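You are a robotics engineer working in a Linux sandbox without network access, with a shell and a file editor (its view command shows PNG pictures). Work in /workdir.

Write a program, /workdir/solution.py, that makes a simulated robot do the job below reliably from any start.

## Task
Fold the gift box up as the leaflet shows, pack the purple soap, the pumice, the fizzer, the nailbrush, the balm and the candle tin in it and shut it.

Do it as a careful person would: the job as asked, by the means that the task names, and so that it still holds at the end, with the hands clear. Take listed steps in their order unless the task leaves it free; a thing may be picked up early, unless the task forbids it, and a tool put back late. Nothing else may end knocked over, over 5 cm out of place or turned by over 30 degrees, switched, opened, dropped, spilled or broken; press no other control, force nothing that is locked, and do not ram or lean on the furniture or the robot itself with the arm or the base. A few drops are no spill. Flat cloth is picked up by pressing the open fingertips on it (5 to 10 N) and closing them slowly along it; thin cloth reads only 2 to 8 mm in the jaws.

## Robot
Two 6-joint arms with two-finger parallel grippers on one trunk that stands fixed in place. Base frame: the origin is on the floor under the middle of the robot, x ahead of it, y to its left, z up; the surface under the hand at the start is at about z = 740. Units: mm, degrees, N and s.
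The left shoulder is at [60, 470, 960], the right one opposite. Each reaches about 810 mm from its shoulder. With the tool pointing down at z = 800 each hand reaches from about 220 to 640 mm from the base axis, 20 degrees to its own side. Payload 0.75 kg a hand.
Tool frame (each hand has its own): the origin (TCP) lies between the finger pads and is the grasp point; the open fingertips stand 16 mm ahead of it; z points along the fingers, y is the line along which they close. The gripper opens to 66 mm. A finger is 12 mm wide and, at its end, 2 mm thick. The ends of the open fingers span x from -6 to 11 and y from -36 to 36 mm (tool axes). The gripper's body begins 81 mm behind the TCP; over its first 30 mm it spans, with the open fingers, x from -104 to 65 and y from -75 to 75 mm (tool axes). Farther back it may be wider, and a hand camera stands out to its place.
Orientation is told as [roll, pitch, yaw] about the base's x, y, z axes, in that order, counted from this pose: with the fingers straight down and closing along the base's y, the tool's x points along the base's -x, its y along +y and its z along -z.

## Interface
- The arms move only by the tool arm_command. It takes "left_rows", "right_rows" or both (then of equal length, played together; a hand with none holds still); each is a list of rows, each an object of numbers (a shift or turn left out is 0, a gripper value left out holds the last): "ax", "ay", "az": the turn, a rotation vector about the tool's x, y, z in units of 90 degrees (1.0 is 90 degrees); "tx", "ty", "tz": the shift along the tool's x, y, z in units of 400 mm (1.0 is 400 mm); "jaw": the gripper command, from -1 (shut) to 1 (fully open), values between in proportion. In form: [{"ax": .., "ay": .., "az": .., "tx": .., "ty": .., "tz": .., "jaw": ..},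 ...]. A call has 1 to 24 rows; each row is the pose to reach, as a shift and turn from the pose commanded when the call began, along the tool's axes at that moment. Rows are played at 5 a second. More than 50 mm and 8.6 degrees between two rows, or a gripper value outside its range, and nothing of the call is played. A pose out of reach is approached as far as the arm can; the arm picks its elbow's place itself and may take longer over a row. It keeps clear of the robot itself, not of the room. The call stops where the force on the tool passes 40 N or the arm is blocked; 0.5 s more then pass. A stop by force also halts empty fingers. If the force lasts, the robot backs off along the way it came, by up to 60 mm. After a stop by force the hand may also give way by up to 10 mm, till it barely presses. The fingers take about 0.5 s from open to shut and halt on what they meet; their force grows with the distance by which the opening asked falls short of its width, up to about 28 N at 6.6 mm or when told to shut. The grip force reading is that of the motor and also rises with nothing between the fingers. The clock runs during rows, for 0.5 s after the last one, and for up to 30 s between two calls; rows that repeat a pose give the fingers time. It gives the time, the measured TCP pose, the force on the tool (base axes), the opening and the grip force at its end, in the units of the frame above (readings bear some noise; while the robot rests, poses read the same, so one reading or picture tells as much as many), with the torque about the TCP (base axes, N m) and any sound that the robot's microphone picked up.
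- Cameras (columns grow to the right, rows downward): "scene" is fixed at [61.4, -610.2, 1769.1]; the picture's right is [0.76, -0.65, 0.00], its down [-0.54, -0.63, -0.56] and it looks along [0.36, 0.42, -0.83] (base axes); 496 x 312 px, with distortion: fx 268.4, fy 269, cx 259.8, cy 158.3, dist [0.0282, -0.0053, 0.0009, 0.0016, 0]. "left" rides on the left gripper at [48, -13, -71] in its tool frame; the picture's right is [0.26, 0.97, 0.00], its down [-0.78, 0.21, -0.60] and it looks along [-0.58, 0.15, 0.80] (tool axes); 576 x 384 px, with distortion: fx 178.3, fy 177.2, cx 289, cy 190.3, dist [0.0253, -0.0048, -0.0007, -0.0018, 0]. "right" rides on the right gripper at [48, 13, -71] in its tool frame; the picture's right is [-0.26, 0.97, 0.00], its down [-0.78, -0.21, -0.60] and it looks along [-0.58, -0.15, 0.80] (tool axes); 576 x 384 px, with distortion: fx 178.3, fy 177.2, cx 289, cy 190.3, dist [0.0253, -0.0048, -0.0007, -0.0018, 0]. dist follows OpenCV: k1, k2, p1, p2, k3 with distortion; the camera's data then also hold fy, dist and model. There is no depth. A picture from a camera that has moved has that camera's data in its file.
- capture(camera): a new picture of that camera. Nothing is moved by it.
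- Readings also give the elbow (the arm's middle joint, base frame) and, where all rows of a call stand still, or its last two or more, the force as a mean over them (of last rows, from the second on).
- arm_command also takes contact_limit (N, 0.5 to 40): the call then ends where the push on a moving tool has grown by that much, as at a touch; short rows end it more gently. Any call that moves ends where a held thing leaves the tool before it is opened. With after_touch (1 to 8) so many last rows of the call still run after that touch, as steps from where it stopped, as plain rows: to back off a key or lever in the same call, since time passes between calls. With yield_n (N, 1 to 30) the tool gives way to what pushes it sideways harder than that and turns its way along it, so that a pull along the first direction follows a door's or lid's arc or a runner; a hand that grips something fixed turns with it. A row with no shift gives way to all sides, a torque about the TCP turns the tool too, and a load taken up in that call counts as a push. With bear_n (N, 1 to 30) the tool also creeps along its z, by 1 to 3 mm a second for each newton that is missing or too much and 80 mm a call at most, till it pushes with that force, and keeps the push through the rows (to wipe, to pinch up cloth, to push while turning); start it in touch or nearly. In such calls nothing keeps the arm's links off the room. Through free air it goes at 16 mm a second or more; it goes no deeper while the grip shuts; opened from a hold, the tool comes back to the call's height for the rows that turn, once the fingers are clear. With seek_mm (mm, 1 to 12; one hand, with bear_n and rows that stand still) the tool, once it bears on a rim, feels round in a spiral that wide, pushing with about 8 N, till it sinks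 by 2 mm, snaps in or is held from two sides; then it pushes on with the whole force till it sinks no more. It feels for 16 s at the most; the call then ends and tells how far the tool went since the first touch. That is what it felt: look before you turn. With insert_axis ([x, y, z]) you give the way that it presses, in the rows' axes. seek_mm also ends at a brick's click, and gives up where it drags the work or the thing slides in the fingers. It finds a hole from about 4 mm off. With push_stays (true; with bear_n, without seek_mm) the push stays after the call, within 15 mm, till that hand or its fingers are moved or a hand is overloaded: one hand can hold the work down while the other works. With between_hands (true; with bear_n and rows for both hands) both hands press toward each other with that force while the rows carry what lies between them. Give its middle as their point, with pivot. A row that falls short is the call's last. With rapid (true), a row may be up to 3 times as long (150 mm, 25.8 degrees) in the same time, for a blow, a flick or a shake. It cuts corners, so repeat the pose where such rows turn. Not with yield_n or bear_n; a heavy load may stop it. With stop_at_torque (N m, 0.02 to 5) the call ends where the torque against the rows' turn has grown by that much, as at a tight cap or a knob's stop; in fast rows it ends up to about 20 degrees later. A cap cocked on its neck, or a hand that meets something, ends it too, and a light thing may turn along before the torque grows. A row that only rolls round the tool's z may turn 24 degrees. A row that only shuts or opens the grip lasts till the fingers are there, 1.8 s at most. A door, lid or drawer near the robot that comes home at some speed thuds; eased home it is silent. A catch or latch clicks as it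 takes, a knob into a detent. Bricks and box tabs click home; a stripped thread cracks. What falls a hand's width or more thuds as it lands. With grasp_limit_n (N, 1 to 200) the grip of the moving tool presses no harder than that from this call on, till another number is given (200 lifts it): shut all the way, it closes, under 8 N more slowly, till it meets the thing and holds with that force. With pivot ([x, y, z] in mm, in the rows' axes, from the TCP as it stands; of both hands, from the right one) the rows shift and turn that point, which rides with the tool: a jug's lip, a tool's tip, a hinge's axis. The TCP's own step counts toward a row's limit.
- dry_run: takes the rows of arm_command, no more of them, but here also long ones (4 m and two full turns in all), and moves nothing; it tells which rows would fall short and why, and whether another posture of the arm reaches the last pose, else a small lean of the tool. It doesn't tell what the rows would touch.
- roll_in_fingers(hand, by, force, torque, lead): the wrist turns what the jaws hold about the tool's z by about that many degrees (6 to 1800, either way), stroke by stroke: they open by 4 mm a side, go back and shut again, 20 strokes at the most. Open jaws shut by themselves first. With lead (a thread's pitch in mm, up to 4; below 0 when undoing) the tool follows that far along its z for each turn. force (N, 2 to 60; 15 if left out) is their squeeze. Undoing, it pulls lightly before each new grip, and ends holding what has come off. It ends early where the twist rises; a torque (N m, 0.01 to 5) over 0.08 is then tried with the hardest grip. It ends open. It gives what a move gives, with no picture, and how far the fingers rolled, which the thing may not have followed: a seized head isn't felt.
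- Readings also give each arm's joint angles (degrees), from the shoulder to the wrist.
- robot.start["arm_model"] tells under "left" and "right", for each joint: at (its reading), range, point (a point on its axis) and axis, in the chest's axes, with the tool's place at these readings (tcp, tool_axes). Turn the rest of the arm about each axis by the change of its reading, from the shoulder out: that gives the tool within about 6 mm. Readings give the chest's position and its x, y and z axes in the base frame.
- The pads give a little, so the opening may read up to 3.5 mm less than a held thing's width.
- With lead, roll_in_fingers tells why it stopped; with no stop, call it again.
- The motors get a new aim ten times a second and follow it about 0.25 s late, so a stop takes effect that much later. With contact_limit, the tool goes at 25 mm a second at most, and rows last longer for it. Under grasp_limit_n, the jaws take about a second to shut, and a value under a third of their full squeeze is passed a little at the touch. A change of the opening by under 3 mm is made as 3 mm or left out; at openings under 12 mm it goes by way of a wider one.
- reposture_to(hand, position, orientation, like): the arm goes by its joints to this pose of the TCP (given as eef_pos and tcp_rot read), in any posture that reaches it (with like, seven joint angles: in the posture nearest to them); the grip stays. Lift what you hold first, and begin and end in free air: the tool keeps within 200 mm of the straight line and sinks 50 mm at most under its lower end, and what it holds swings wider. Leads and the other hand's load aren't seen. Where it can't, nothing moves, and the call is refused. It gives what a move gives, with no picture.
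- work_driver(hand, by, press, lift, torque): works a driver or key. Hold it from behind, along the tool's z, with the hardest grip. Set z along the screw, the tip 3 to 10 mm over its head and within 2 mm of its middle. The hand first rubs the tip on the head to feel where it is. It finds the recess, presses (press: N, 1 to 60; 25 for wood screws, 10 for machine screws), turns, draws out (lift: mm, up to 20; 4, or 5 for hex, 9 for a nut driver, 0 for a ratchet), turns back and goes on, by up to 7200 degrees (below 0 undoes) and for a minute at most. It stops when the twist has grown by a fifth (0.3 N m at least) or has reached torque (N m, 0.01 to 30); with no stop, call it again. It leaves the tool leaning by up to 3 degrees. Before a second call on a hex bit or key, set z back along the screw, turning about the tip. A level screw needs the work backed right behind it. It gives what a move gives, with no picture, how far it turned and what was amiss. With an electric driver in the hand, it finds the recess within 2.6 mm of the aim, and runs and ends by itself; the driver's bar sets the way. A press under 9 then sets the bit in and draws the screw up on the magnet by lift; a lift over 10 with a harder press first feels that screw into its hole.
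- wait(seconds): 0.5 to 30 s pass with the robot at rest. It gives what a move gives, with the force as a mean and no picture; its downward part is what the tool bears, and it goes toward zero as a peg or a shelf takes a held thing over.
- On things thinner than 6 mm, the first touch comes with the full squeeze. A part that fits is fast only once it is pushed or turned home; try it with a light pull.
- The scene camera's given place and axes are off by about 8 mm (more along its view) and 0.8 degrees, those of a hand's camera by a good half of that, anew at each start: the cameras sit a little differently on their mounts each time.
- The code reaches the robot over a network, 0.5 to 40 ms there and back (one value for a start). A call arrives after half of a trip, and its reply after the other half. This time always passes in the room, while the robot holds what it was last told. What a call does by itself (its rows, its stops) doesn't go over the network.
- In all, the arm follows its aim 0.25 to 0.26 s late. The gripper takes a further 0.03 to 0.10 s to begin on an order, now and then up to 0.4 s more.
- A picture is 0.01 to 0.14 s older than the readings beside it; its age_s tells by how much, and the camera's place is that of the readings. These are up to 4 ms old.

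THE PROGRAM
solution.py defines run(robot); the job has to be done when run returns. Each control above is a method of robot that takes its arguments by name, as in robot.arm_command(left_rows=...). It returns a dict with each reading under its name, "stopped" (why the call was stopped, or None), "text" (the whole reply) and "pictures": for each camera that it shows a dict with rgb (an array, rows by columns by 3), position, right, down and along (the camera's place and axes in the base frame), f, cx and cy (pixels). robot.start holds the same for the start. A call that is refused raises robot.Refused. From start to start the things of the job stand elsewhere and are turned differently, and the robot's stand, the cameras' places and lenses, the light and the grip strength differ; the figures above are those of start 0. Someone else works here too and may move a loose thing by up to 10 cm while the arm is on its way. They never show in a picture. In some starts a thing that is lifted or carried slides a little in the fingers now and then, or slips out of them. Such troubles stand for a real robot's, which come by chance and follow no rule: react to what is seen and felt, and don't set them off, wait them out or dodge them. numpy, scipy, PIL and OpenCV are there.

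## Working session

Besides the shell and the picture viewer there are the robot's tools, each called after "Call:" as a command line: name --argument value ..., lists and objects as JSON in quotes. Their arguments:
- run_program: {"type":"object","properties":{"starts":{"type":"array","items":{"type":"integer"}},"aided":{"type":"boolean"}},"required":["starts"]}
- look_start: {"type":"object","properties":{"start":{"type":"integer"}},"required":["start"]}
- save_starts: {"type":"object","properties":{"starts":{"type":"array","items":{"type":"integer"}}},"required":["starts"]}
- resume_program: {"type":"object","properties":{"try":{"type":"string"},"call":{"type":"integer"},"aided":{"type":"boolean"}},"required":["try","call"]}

Start 0 reads:
clock: 0.0
left_eef_pos: [266.1, 112.7, 1067.1]
left_tcp_rot: [0.8, 0.4, -0.2]
left_ft_force: [-0.3, -0.2, -0.3]
left_torque: [0.02, 0.03, 0.0]
left_width: 66.0
left_finger_force: 0.0
left_joint angles: [60.0, 11.2, 0.0, 74.2, 0.0, 95.5, 59.8]
left_elbow: [117.9, 369.0, 1243.0]
right_eef_pos: [345.4, -691.6, 972.3]
right_tcp_rot: [0.8, 1.3, -0.1]
right_ft_force: [0.0, -0.3, 0.0]
right_torque: [-0.02, 0.0, -0.02]
right_width: 66.0
right_finger_force: 0.0
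right_joint angles: [-37.7, 3.7, 0.0, 102.5, -0.2, 75.3, -37.6]
right_elbow: [122.1, -518.0, 1256.0]
chest position: [-0.2, 0.1, 959.8]
chest axes: [[1.0, 0.0, 0.0], [0.0, 1.0, 0.0], [0.0, 0.0, 1.0]]
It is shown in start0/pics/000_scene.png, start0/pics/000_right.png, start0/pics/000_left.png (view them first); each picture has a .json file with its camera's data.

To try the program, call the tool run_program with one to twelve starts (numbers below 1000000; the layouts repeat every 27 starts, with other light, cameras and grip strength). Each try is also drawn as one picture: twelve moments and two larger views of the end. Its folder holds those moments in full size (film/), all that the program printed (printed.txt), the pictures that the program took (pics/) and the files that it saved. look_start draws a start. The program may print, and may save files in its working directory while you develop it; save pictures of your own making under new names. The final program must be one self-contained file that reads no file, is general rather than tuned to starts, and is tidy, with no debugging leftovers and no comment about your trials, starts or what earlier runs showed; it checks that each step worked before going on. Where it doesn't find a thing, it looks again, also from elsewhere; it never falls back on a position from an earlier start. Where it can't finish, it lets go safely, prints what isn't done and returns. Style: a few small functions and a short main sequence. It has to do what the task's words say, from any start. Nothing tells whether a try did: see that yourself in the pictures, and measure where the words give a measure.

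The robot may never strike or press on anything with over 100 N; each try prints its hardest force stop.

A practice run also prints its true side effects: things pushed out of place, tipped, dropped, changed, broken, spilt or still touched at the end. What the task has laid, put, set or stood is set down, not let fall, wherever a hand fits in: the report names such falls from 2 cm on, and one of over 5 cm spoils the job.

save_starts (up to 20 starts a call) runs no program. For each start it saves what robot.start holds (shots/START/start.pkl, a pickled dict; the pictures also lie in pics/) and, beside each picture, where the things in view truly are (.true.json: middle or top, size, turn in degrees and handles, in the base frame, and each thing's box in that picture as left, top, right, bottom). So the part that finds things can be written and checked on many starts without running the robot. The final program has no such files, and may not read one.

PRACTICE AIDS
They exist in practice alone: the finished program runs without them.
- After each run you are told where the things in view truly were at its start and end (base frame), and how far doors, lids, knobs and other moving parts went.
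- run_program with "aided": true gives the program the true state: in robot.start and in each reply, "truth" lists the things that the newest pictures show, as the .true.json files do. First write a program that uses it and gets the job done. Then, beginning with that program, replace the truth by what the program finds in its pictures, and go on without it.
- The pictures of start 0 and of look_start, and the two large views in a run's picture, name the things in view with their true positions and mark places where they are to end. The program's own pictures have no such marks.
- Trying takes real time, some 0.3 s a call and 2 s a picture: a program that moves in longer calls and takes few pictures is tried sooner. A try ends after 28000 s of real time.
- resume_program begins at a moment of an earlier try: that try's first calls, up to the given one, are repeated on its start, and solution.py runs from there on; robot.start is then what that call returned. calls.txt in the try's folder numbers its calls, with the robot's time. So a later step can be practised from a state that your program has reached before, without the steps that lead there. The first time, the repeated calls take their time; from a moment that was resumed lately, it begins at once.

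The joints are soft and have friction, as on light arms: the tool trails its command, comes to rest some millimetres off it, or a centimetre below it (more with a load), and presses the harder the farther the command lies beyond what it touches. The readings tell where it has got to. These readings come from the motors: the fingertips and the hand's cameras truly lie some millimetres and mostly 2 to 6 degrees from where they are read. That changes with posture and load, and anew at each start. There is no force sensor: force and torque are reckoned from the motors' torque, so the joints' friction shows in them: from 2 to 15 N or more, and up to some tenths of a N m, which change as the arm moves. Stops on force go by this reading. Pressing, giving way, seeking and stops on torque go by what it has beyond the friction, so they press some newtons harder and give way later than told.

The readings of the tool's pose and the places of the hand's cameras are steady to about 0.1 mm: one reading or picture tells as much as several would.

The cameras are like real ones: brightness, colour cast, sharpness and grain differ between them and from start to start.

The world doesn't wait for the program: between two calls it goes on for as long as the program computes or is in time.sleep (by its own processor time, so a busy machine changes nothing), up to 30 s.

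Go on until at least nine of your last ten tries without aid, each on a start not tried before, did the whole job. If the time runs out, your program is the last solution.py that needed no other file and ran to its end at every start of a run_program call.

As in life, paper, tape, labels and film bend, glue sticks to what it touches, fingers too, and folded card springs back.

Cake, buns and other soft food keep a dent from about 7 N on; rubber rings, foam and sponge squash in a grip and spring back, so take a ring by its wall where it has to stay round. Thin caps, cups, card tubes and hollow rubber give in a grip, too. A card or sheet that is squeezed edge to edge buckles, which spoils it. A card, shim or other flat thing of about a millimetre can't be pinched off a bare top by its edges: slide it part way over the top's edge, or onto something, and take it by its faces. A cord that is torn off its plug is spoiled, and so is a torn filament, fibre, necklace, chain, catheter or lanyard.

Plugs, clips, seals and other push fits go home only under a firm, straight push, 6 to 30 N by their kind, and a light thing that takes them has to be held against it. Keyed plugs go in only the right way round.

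```bash
cd /workdir; ls -laR . | head -50; cat start0/pics/*.json; nproc; free -g; python3 -V
```

```text
.:
total 16
drwxr-xr-x  4 agent agent 4096 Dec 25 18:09 .
drwxr-xr-x 22 root  root  4096 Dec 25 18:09 ..
drwxr-xr-x  2 agent agent 4096 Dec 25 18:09 pics
drwxr-xr-x  3 agent agent 4096 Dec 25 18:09 start0

./pics:
total 8
drwxr-xr-x 2 agent agent 4096 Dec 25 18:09 .
drwxr-xr-x 4 agent agent 4096 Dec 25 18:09 ..

./start0:
total 12
drwxr-xr-x 3 agent agent 4096 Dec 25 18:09 .
drwxr-xr-x 4 agent agent 4096 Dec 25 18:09 ..
drwxr-xr-x 2 agent agent 4096 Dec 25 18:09 pics

./start0/pics:
total 828
drwxr-xr-x 2 agent agent   4096 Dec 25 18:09 .
drwxr-xr-x 3 agent agent   4096 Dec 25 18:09 ..
-rw-r--r-- 1 agent agent    273 Jan  1  1970 000_left.json
-rw-r--r-- 1 agent agent 326850 Jan  1  1970 000_left.png
-rw-r--r-- 1 agent agent    277 Jan  1  1970 000_right.json
-rw-r--r-- 1 agent agent 278452 Jan  1  1970 000_right.png
-rw-r--r-- 1 agent agent    271 Jan  1  1970 000_scene.json
-rw-r--r-- 1 agent agent 220477 Jan  1  1970 000_scene.png
{"position": [218.8, 99.7, 1138.4], "right": [-0.253, 0.9674, 0.0147], "down": [0.7803, 0.195, 0.5944], "along": [0.5721, 0.1618, -0.8041], "f": 178.3, "cx": 289.0, "cy": 190.3, "fy": 177.2, "dist": [0.0253, -0.0048, -0.0007, -0.0018, 0], "model": "radial", "age_s": 0.042}{"position": [298.5, -679.6, 1044.3], "right": [0.2581, 0.9661, 0.0079], "down": [0.7882, -0.2153, 0.5765], "along": [0.5587, -0.1425, -0.817], "f": 178.3, "cx": 289.0, "cy": 190.3, "fy": 177.2, "dist": [0.0253, -0.0048, -0.0007, -0.0018, 0], "model": "radial", "age_s": 0.042}{"position": [61.4, -610.2, 1769.1], "right": [0.76, -0.6499, 0.0], "down": [-0.5401, -0.6315, -0.5563], "along": [0.3616, 0.4228, -0.831], "f": 268.4, "cx": 259.8, "cy": 158.3, "fy": 269.0, "dist":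 [0.0282, -0.0053, 0.0009, 0.0016, 0], "model": "radial", "age_s": 0.038}2
               total        used        free      shared  buff/cache   available
Mem:               3           0           3           0           0           3
Swap:              0           0           0
Python 3.13.15
```

View /workdir/start0/pics/000_scene.png

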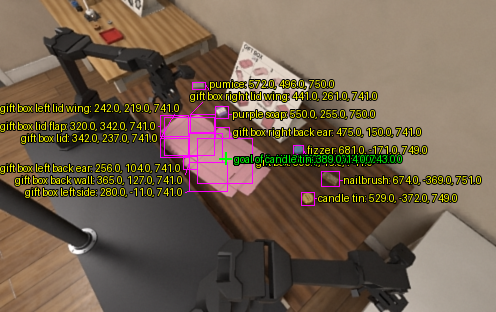

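View /workdir/start0/pics/000_right.png

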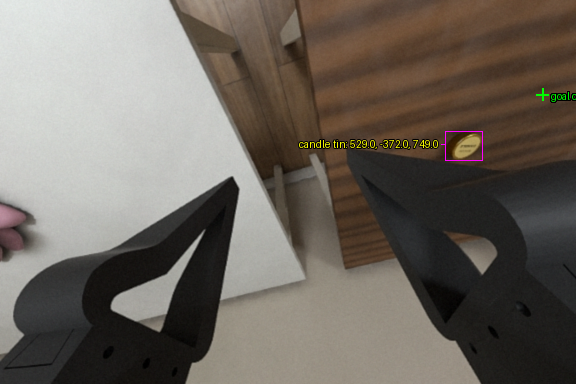

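View /workdir/start0/pics/000_left.png

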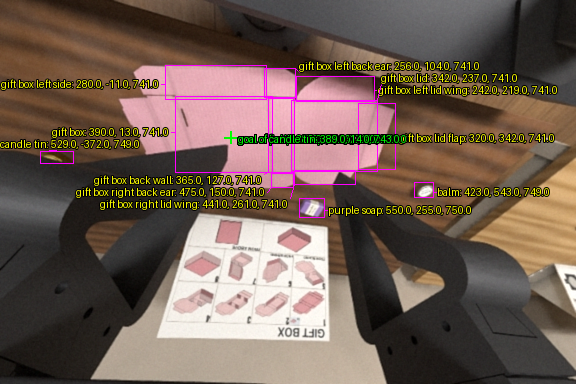

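Call:
save_starts --starts '[0,1,2,3,4,5,6,7,8,9,10,11,12,13,14,15,16,17,18,19]'

```text
shots/0: start.pkl, pics/000_scene.true.json, pics/000_right.true.json, pics/000_left.true.json
shots/1: start.pkl, pics/000_scene.true.json, pics/000_right.true.json, pics/000_left.true.json
shots/2: start.pkl, pics/000_scene.true.json, pics/000_right.true.json, pics/000_left.true.json
shots/3: start.pkl, pics/000_scene.true.json, pics/000_right.true.json, pics/000_left.true.json
shots/4: start.pkl, pics/000_scene.true.json, pics/000_right.true.json, pics/000_left.true.json
shots/5: start.pkl, pics/000_scene.true.json, pics/000_right.true.json, pics/000_left.true.json
shots/6: start.pkl, pics/000_scene.true.json, pics/000_right.true.json, pics/000_left.true.json
shots/7: start.pkl, pics/000_scene.true.json, pics/000_right.true.json, pics/000_left.true.json
shots/8: start.pkl, pics/000_scene.true.json, pics/000_right.true.json, pics/000_left.true.json
shots/9: start.pkl, pics/000_scene.true.json, pics/000_right.true.json, pics/000_left.true.json
shots/10: start.pkl, pics/000_scene.true.json, pics/000_right.true.json, pics/000_left.true.json
shots/11: start.pkl, pics/000_scene.true.json, pics/000_right.true.json, pics/000_left.true.json
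shots/12: start.pkl, pics/000_scene.true.json, pics/000_right.true.json, pics/000_left.true.json
shots/13: start.pkl, pics/000_scene.true.json, pics/000_right.true.json, pics/000_left.true.json
shots/14: start.pkl, pics/000_scene.true.json, pics/000_right.true.json, pics/000_left.true.json
shots/15: start.pkl, pics/000_scene.true.json, pics/000_right.true.json, pics/000_left.true.json
shots/16: start.pkl, pics/000_scene.true.json, pics/000_right.true.json, pics/000_left.true.json
shots/17: start.pkl, pics/000_scene.true.json, pics/000_right.true.json, pics/000_left.true.json
shots/18: start.pkl, pics/000_scene.true.json, pics/000_right.true.json, pics/000_left.true.json
shots/19: start.pkl, pics/000_scene.true.json, pics/000_right.true.json, pics/000_left.true.json
```

Call:
save_starts --starts '[20,21,22,23,24,25,26,27,28]'

```text
shots/20: start.pkl, pics/000_scene.true.json, pics/000_right.true.json, pics/000_left.true.json
shots/21: start.pkl, pics/000_scene.true.json, pics/000_right.true.json, pics/000_left.true.json
shots/22: start.pkl, pics/000_scene.true.json, pics/000_right.true.json, pics/000_left.true.json
shots/23: start.pkl, pics/000_scene.true.json, pics/000_right.true.json, pics/000_left.true.json
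shots/24: start.pkl, pics/000_scene.true.json, pics/000_right.true.json, pics/000_left.true.json
shots/25: start.pkl, pics/000_scene.true.json, pics/000_right.true.json, pics/000_left.true.json
shots/26: start.pkl, pics/000_scene.true.json, pics/000_right.true.json, pics/000_left.true.json
shots/27: start.pkl, pics/000_scene.true.json, pics/000_right.true.json, pics/000_left.true.json
shots/28: start.pkl, pics/000_scene.true.json, pics/000_right.true.json, pics/000_left.true.json
```

```bash
cd /workdir; ls -R shots/0; cat shots/0/pics/000_scene.true.json; echo; cat shots/0/pics/000_left.true.json; python3 -c "
import pickle
d=pickle.load(open('shots/0/start.pkl','rb'))
for k,v in d.items():
    if k=='pictures':
        for c,p in v.items(): print(c,{a:(b if a!='rgb' else b.shape) for a,b in p.items()})
    else: print(k,':',v)
"
```

```text
shots/0:
pics
start.pkl

shots/0/pics:
000_left.json
000_left.png
000_left.true.json
000_right.json
000_right.png
000_right.true.json
000_scene.json
000_scene.png
000_scene.true.json
{"time_s": 0.0, "things": [{"name": "gift box", "centre": [390.0, 13.0, 741.0], "size": [173.0, 183.0, 3.0], "yaw": 12.0, "tilt": 0, "foot_top_z": [740.0, 743.0], "box": [197, 138, 252, 183]}, {"name": "purple soap", "centre": [550.0, 255.0, 750.0], "size": [62.0, 44.0, 20.0], "yaw": 81.0, "tilt": 0, "foot_top_z": [740.0, 760.0], "box": [215, 106, 228, 118]}, {"name": "gift box inside", "top": [389.0, 14.0, 743.0], "size": [146.0, 146.0], "yaw": 12.0}, {"name": "pumice", "centre": [572.0, 496.0, 750.0], "size": [66.0, 42.0, 21.0], "yaw": 145.0, "tilt": 0, "foot_top_z": [740.0, 761.0], "box": [192, 82, 205, 89]}, {"name": "fizzer", "centre": [681.0, -171.0, 749.0], "size": [44.0, 44.0, 19.0], "yaw": 29.0, "tilt": 0, "foot_top_z": [740.0, 759.0], "box":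 [293, 145, 303, 154]}, {"name": "nailbrush", "centre": [674.0, -369.0, 751.0], "size": [72.0, 30.0, 23.0], "yaw": 100.0, "tilt": 0, "foot_top_z": [740.0, 763.0], "box": [321, 171, 339, 186]}, {"name": "balm", "centre": [423.0, 543.0, 749.0], "size": [40.0, 40.0, 19.0], "yaw": 128.0, "tilt": 0, "foot_top_z": [740.0, 759.0]}, {"name": "candle tin", "centre": [529.0, -372.0, 749.0], "size": [50.0, 50.0, 19.0], "yaw": -107.0, "tilt": 0, "foot_top_z": [740.0, 759.0], "box": [301, 192, 314, 205]}, {"name": "gift box left back ear", "centre": [256.0, 104.0, 741.0], "handles": [[261.0, 127.0, 741.0]], "moves": "turns", "axis": [0.98, 0.21, 0.0], "pivot": [261.0, 75.0, 741.0], "now": 0.0, "shut_open": [90.0, 0.0], "box": [183, 156, 197, 169]}, {"name": "gift box back wall", "centre": [365.0, 127.0, 741.0], "moves": "turns", "axis": [0.98, 0.21, 0.0], "pivot": [371.0, 102.0, 741.0], "now": -0.0, "shut_open": [90.0, 0.0], "box": [189, 133, 222, 162]}, {"name": "gift box left lid wing", "centre": [242.0, 219.0, 741.0], "handles": [[225.0, 227.0, 741.0]], "moves": "turns", "axis": [-0.21, 0.98, 0.0], "pivot": [262.0, 220.0, 741.0], "now": 0.0, "shut_open": [90.0, 0.0], "box": [160, 138, 188, 157]}, {"name": "gift box left side", "centre": [280.0, -11.0, 741.0], "moves": "turns", "axis": [-0.21, 0.98, 0.0], "pivot": [305.0, -5.0, 741.0], "now": 0.0, "shut_open": [90.0, 0.0], "box": [189, 162, 227, 191]}, {"name": "gift box lid", "centre": [342.0, 237.0, 741.0], "moves": "turns", "axis": [0.98, 0.21, 0.0], "pivot": [360.0, 152.0, 741.0], "now": 0.0, "shut_open": [90.0, 0.0], "box": [164, 117, 214, 155]}, {"name": "gift box right back ear", "centre": [475.0, 150.0, 741.0], "handles": [[466.0, 171.0, 741.0]], "moves": "turns", "axis": [0.98, 0.21, 0.0], "pivot": [482.0, 122.0, 741.0], "now":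 0.0, "shut_open": [90.0, 0.0], "box": [215, 127, 229, 138]}, {"name": "gift box right lid wing", "centre": [441.0, 261.0, 741.0], "handles": [[454.0, 276.0, 741.0]], "moves": "turns", "axis": [0.21, -0.98, 0.0], "pivot": [422.0, 254.0, 741.0], "now": 0.0, "shut_open": [90.0, 0.0], "box": [190, 114, 215, 132]}, {"name": "gift box lid flap", "centre": [320.0, 342.0, 741.0], "handles": [[317.0, 356.0, 741.0]], "moves": "turns", "axis": [0.98, 0.21, 0.0], "pivot": [324.0, 321.0, 741.0], "now": 0.0, "shut_open": [90.0, 0.0], "box": [160, 115, 188, 136]}]}
{"time_s": 0.0, "things": [{"name": "gift box", "centre": [390.0, 13.0, 741.0], "size": [173.0, 183.0, 3.0], "yaw": 12.0, "tilt": 0, "foot_top_z": [740.0, 743.0], "box": [175, 96, 272, 172]}, {"name": "purple soap", "centre": [550.0, 255.0, 750.0], "size": [62.0, 44.0, 20.0], "yaw": 81.0, "tilt": 0, "foot_top_z": [740.0, 760.0], "box": [299, 198, 324, 217]}, {"name": "gift box inside", "top": [389.0, 14.0, 743.0], "size": [146.0, 146.0], "yaw": 12.0}, {"name": "pumice", "centre": [572.0, 496.0, 750.0], "size": [66.0, 42.0, 21.0], "yaw": 145.0, "tilt": 0, "foot_top_z": [740.0, 761.0]}, {"name": "fizzer", "centre": [681.0, -171.0, 749.0], "size": [44.0, 44.0, 19.0], "yaw": 29.0, "tilt": 0, "foot_top_z": [740.0, 759.0]}, {"name": "nailbrush", "centre": [674.0, -369.0, 751.0], "size": [72.0, 30.0, 23.0], "yaw": 100.0, "tilt": 0, "foot_top_z": [740.0, 763.0]}, {"name": "balm", "centre": [423.0, 543.0, 749.0], "size": [40.0, 40.0, 19.0], "yaw": 128.0, "tilt": 0, "foot_top_z": [740.0, 759.0], "box": [414, 182, 433, 197]}, {"name": "candle tin", "centre": [529.0, -372.0, 749.0], "size": [50.0, 50.0, 19.0], "yaw": -107.0, "tilt": 0, "foot_top_z": [740.0, 759.0], "box": [40, 151, 73, 163]}, {"name": "gift box left back ear", "centre":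 [256.0, 104.0, 741.0], "handles": [[261.0, 127.0, 741.0]], "moves": "turns", "axis": [0.98, 0.21, 0.0], "pivot": [261.0, 75.0, 741.0], "now": 0.0, "shut_open": [90.0, 0.0], "box": [264, 68, 295, 97]}, {"name": "gift box back wall", "centre": [365.0, 127.0, 741.0], "moves": "turns", "axis": [0.98, 0.21, 0.0], "pivot": [371.0, 102.0, 741.0], "now": -0.0, "shut_open": [90.0, 0.0], "box": [268, 98, 294, 172]}, {"name": "gift box left lid wing", "centre": [242.0, 219.0, 741.0], "handles": [[225.0, 227.0, 741.0]], "moves": "turns", "axis": [-0.21, 0.98, 0.0], "pivot": [262.0, 220.0, 741.0], "now": 0.0, "shut_open": [90.0, 0.0], "box": [296, 76, 374, 101]}, {"name": "gift box left side", "centre": [280.0, -11.0, 741.0], "moves": "turns", "axis": [-0.21, 0.98, 0.0], "pivot": [305.0, -5.0, 741.0], "now": 0.0, "shut_open": [90.0, 0.0], "box": [165, 65, 266, 99]}, {"name": "gift box lid", "centre": [342.0, 237.0, 741.0], "moves": "turns", "axis": [0.98, 0.21, 0.0], "pivot": [360.0, 152.0, 741.0], "now": 0.0, "shut_open": [90.0, 0.0], "box": [291, 100, 377, 171]}, {"name": "gift box right back ear", "centre": [475.0, 150.0, 741.0], "handles": [[466.0, 171.0, 741.0]], "moves": "turns", "axis": [0.98, 0.21, 0.0], "pivot": [482.0, 122.0, 741.0], "now": 0.0, "shut_open": [90.0, 0.0], "box": [271, 173, 293, 187]}, {"name": "gift box right lid wing", "centre": [441.0, 261.0, 741.0], "handles": [[454.0, 276.0, 741.0]], "moves": "turns", "axis": [0.21, -0.98, 0.0], "pivot": [422.0, 254.0, 741.0], "now": 0.0, "shut_open": [90.0, 0.0], "box": [294, 170, 355, 184]}, {"name": "gift box lid flap", "centre": [320.0, 342.0, 741.0], "handles": [[317.0, 356.0, 741.0]], "moves": "turns", "axis": [0.98, 0.21, 0.0], "pivot": [324.0, 321.0, 741.0], "now": 0.0, "shut_open": [90.0, 0.0], "box": [358, 103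, 395, 169]}]}stopped : None
text : clock: 0.0
left_eef_pos: [266.1, 112.7, 1067.1]
left_tcp_rot: [0.8, 0.4, -0.2]
left_ft_force: [-0.3, -0.2, -0.3]
left_torque: [0.02, 0.03, 0.0]
left_width: 66.0
left_finger_force: 0.0
left_joint angles: [60.0, 11.2, 0.0, 74.2, 0.0, 95.5, 59.8]
left_elbow: [117.9, 369.0, 1243.0]
right_eef_pos: [345.4, -691.6, 972.3]
right_tcp_rot: [0.8, 1.3, -0.1]
right_ft_force: [0.0, -0.3, 0.0]
right_torque: [-0.02, 0.0, -0.02]
right_width: 66.0
right_finger_force: 0.0
right_joint angles: [-37.7, 3.7, 0.0, 102.5, -0.2, 75.3, -37.6]
right_elbow: [122.1, -518.0, 1256.0]
chest position: [-0.2, 0.1, 959.8]
chest axes: [[1.0, 0.0, 0.0], [0.0, 1.0, 0.0], [0.0, 0.0, 1.0]]
clock : 0.0
left_eef_pos : [266.1, 112.7, 1067.1]
left_tcp_rot : [0.8, 0.4, -0.2]
left_ft_force : [-0.3, -0.2, -0.3]
left_torque : [0.02, 0.03, 0.0]
left_width : 66.0
left_finger_force : 0.0
left_joint angles : [60.0, 11.2, 0.0, 74.2, 0.0, 95.5, 59.8]
left_elbow : [117.9, 369.0, 1243.0]
right_eef_pos : [345.4, -691.6, 972.3]
right_tcp_rot : [0.8, 1.3, -0.1]
right_ft_force : [0.0, -0.3, 0.0]
right_torque : [-0.02, 0.0, -0.02]
right_width : 66.0
right_finger_force : 0.0
right_joint angles : [-37.7, 3.7, 0.0, 102.5, -0.2, 75.3, -37.6]
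right_elbow : [122.1, -518.0, 1256.0]
chest position : [-0.2, 0.1, 959.8]
chest axes : [[1.0, 0.0, 0.0], [0.0, 1.0, 0.0], [0.0, 0.0, 1.0]]
scene {'position': array([  61.4, -610.2, 1769.1]), 'right': array([ 0.76  , -0.6499,  0.    ]), 'down': array([-0.5401, -0.6315, -0.5563]), 'along': array([ 0.3616,  0.4228, -0.831 ]), 'f': 268.4, 'cx': 259.8, 'cy': 158.3, 'fy': 269.0, 'dist': array([ 0.0282, -0.0053,  0.0009,  0.0016,  0.    ]), 'model': 'radial', 'age_s': 0.038, 'rgb': (312, 496, 3)}
right {'position': array([ 298.5, -679.6, 1044.3]), 'right': array([0.2581, 0.9661, 0.0079]), 'down': array([ 0.7882, -0.2153,  0.5765]), 'along': array([ 0.5587, -0.1425, -0.817 ]), 'f': 178.3, 'cx': 289.0, 'cy': 190.3, 'fy': 177.2, 'dist': array([ 0.0253, -0.0048, -0.0007, -0.0018,  0.    ]), 'model': 'radial', 'age_s': 0.042, 'rgb': (384, 576, 3)}
left {'position': array([ 218.8,   99.7, 1138.4]), 'right': array([-0.253 ,  0.9674,  0.0147]), 'down': array([0.7803, 0.195 , 0.5944]), 'along': array([ 0.5721,  0.1618, -0.8041]), 'f': 178.3, 'cx': 289.0, 'cy': 190.3, 'fy': 177.2, 'dist': array([ 0.0253, -0.0048, -0.0007, -0.0018,  0.    ]), 'model': 'radial', 'age_s': 0.042, 'rgb': (384, 576, 3)}
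arm_model : {'left': {'at': [60.02, 11.17, 0.0, 74.21, 0.02, 95.53, 59.79], 'range': [[-175.0, 175.0], [-104.0, 70.0], [0.0, 0.0], [2.0, 178.0], [-175.0, 175.0], [-105.0, 126.0], [-175.0, 175.0]], 'point': [[60.0, 470.0, -48.1], [60.0, 470.0, 0.0], [60.0, 470.0, 0.0], [118.2, 369.1, 282.8], [217.9, 196.4, 298.9], [267.7, 110.1, 307.0], [266.8, 111.5, 202.2]], 'axis': [[0.0, 0.0, -1.0], [0.8662, 0.4998, 0.0], [0.0, 0.0, 0.0], [0.8662, 0.4998, 0.0], [-0.4981, 0.8633, -0.0806], [0.8662, 0.4997, -0.0003], [0.0082, -0.0136, 0.9999]], 'slides': [False, False, False, False, False, False, False], 'tcp': [266.1, 112.8, 107.2], 'tool_axes': [[-1.0, 0.0032, 0.0074], [0.0033, 0.9999, 0.0136], [-0.0074, 0.0136, -0.9999]]}, 'right': {'at': [-37.72, 3.69, 0.0, 102.53, -0.19, 75.35, -37.56], 'range': [[-175.0, 175.0], [-104.0, 70.0], [0.0, 0.0], [2.0, 178.0], [-175.0, 175.0], [-105.0, 126.0], [-175.0, 175.0]], 'point': [[60.0, -470.0, -48.0], [60.0, -470.0, 0.0], [60.0, -470.0, 0.0], [122.3, -518.2, 295.5], [274.2, -635.6, 239.7], [350.1, -694.4, 211.7], [347.7, -692.9, 107.0]], 'axis': [[0.0, 0.0, 1.0], [0.6117, 0.7911, 0.0], [0.0, 0.0, 0.0], [0.6117, 0.7911, 0.0], [0.7596, -0.5874, -0.2794], [0.611, 0.7916, -0.0033], [-0.0237, 0.0141, -0.9996]], 'slides': [False, False, False, False, False, False, False], 'tcp': [345.5, -691.6, 12.1], 'tool_axes': [[-0.9997, 0.0024, 0.0229], [0.0027, 0.9999, 0.0141], [-0.0229, 0.0141, -0.9996]]}}
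```

```bash
cd /workdir; mkdir -p v; python3 -c "
import pickle,cv2,numpy as np
d=pickle.load(open('shots/0/start.pkl','rb'))
im=d['pictures']['left']['rgb']
im=cv2.rotate(im,cv2.ROTATE_180)
cv2.imwrite('v/a.png',cv2.resize(im,None,fx=2.5,fy=2.5,interpolation=cv2.INTER_CUBIC)[...,::-1])
cv2.imwrite('v/b.png',cv2.resize(im[35:180,235:430],None,fx=7,fy=7,interpolation=cv2.INTER_CUBIC)[...,::-1])
im=d['pictures']['scene']['rgb']
cv2.imwrite('v/c.png',cv2.resize(im,None,fx=3,fy=3,interpolation=cv2.INTER_CUBIC)[...,::-1])
"
```

```text
(no output)
```

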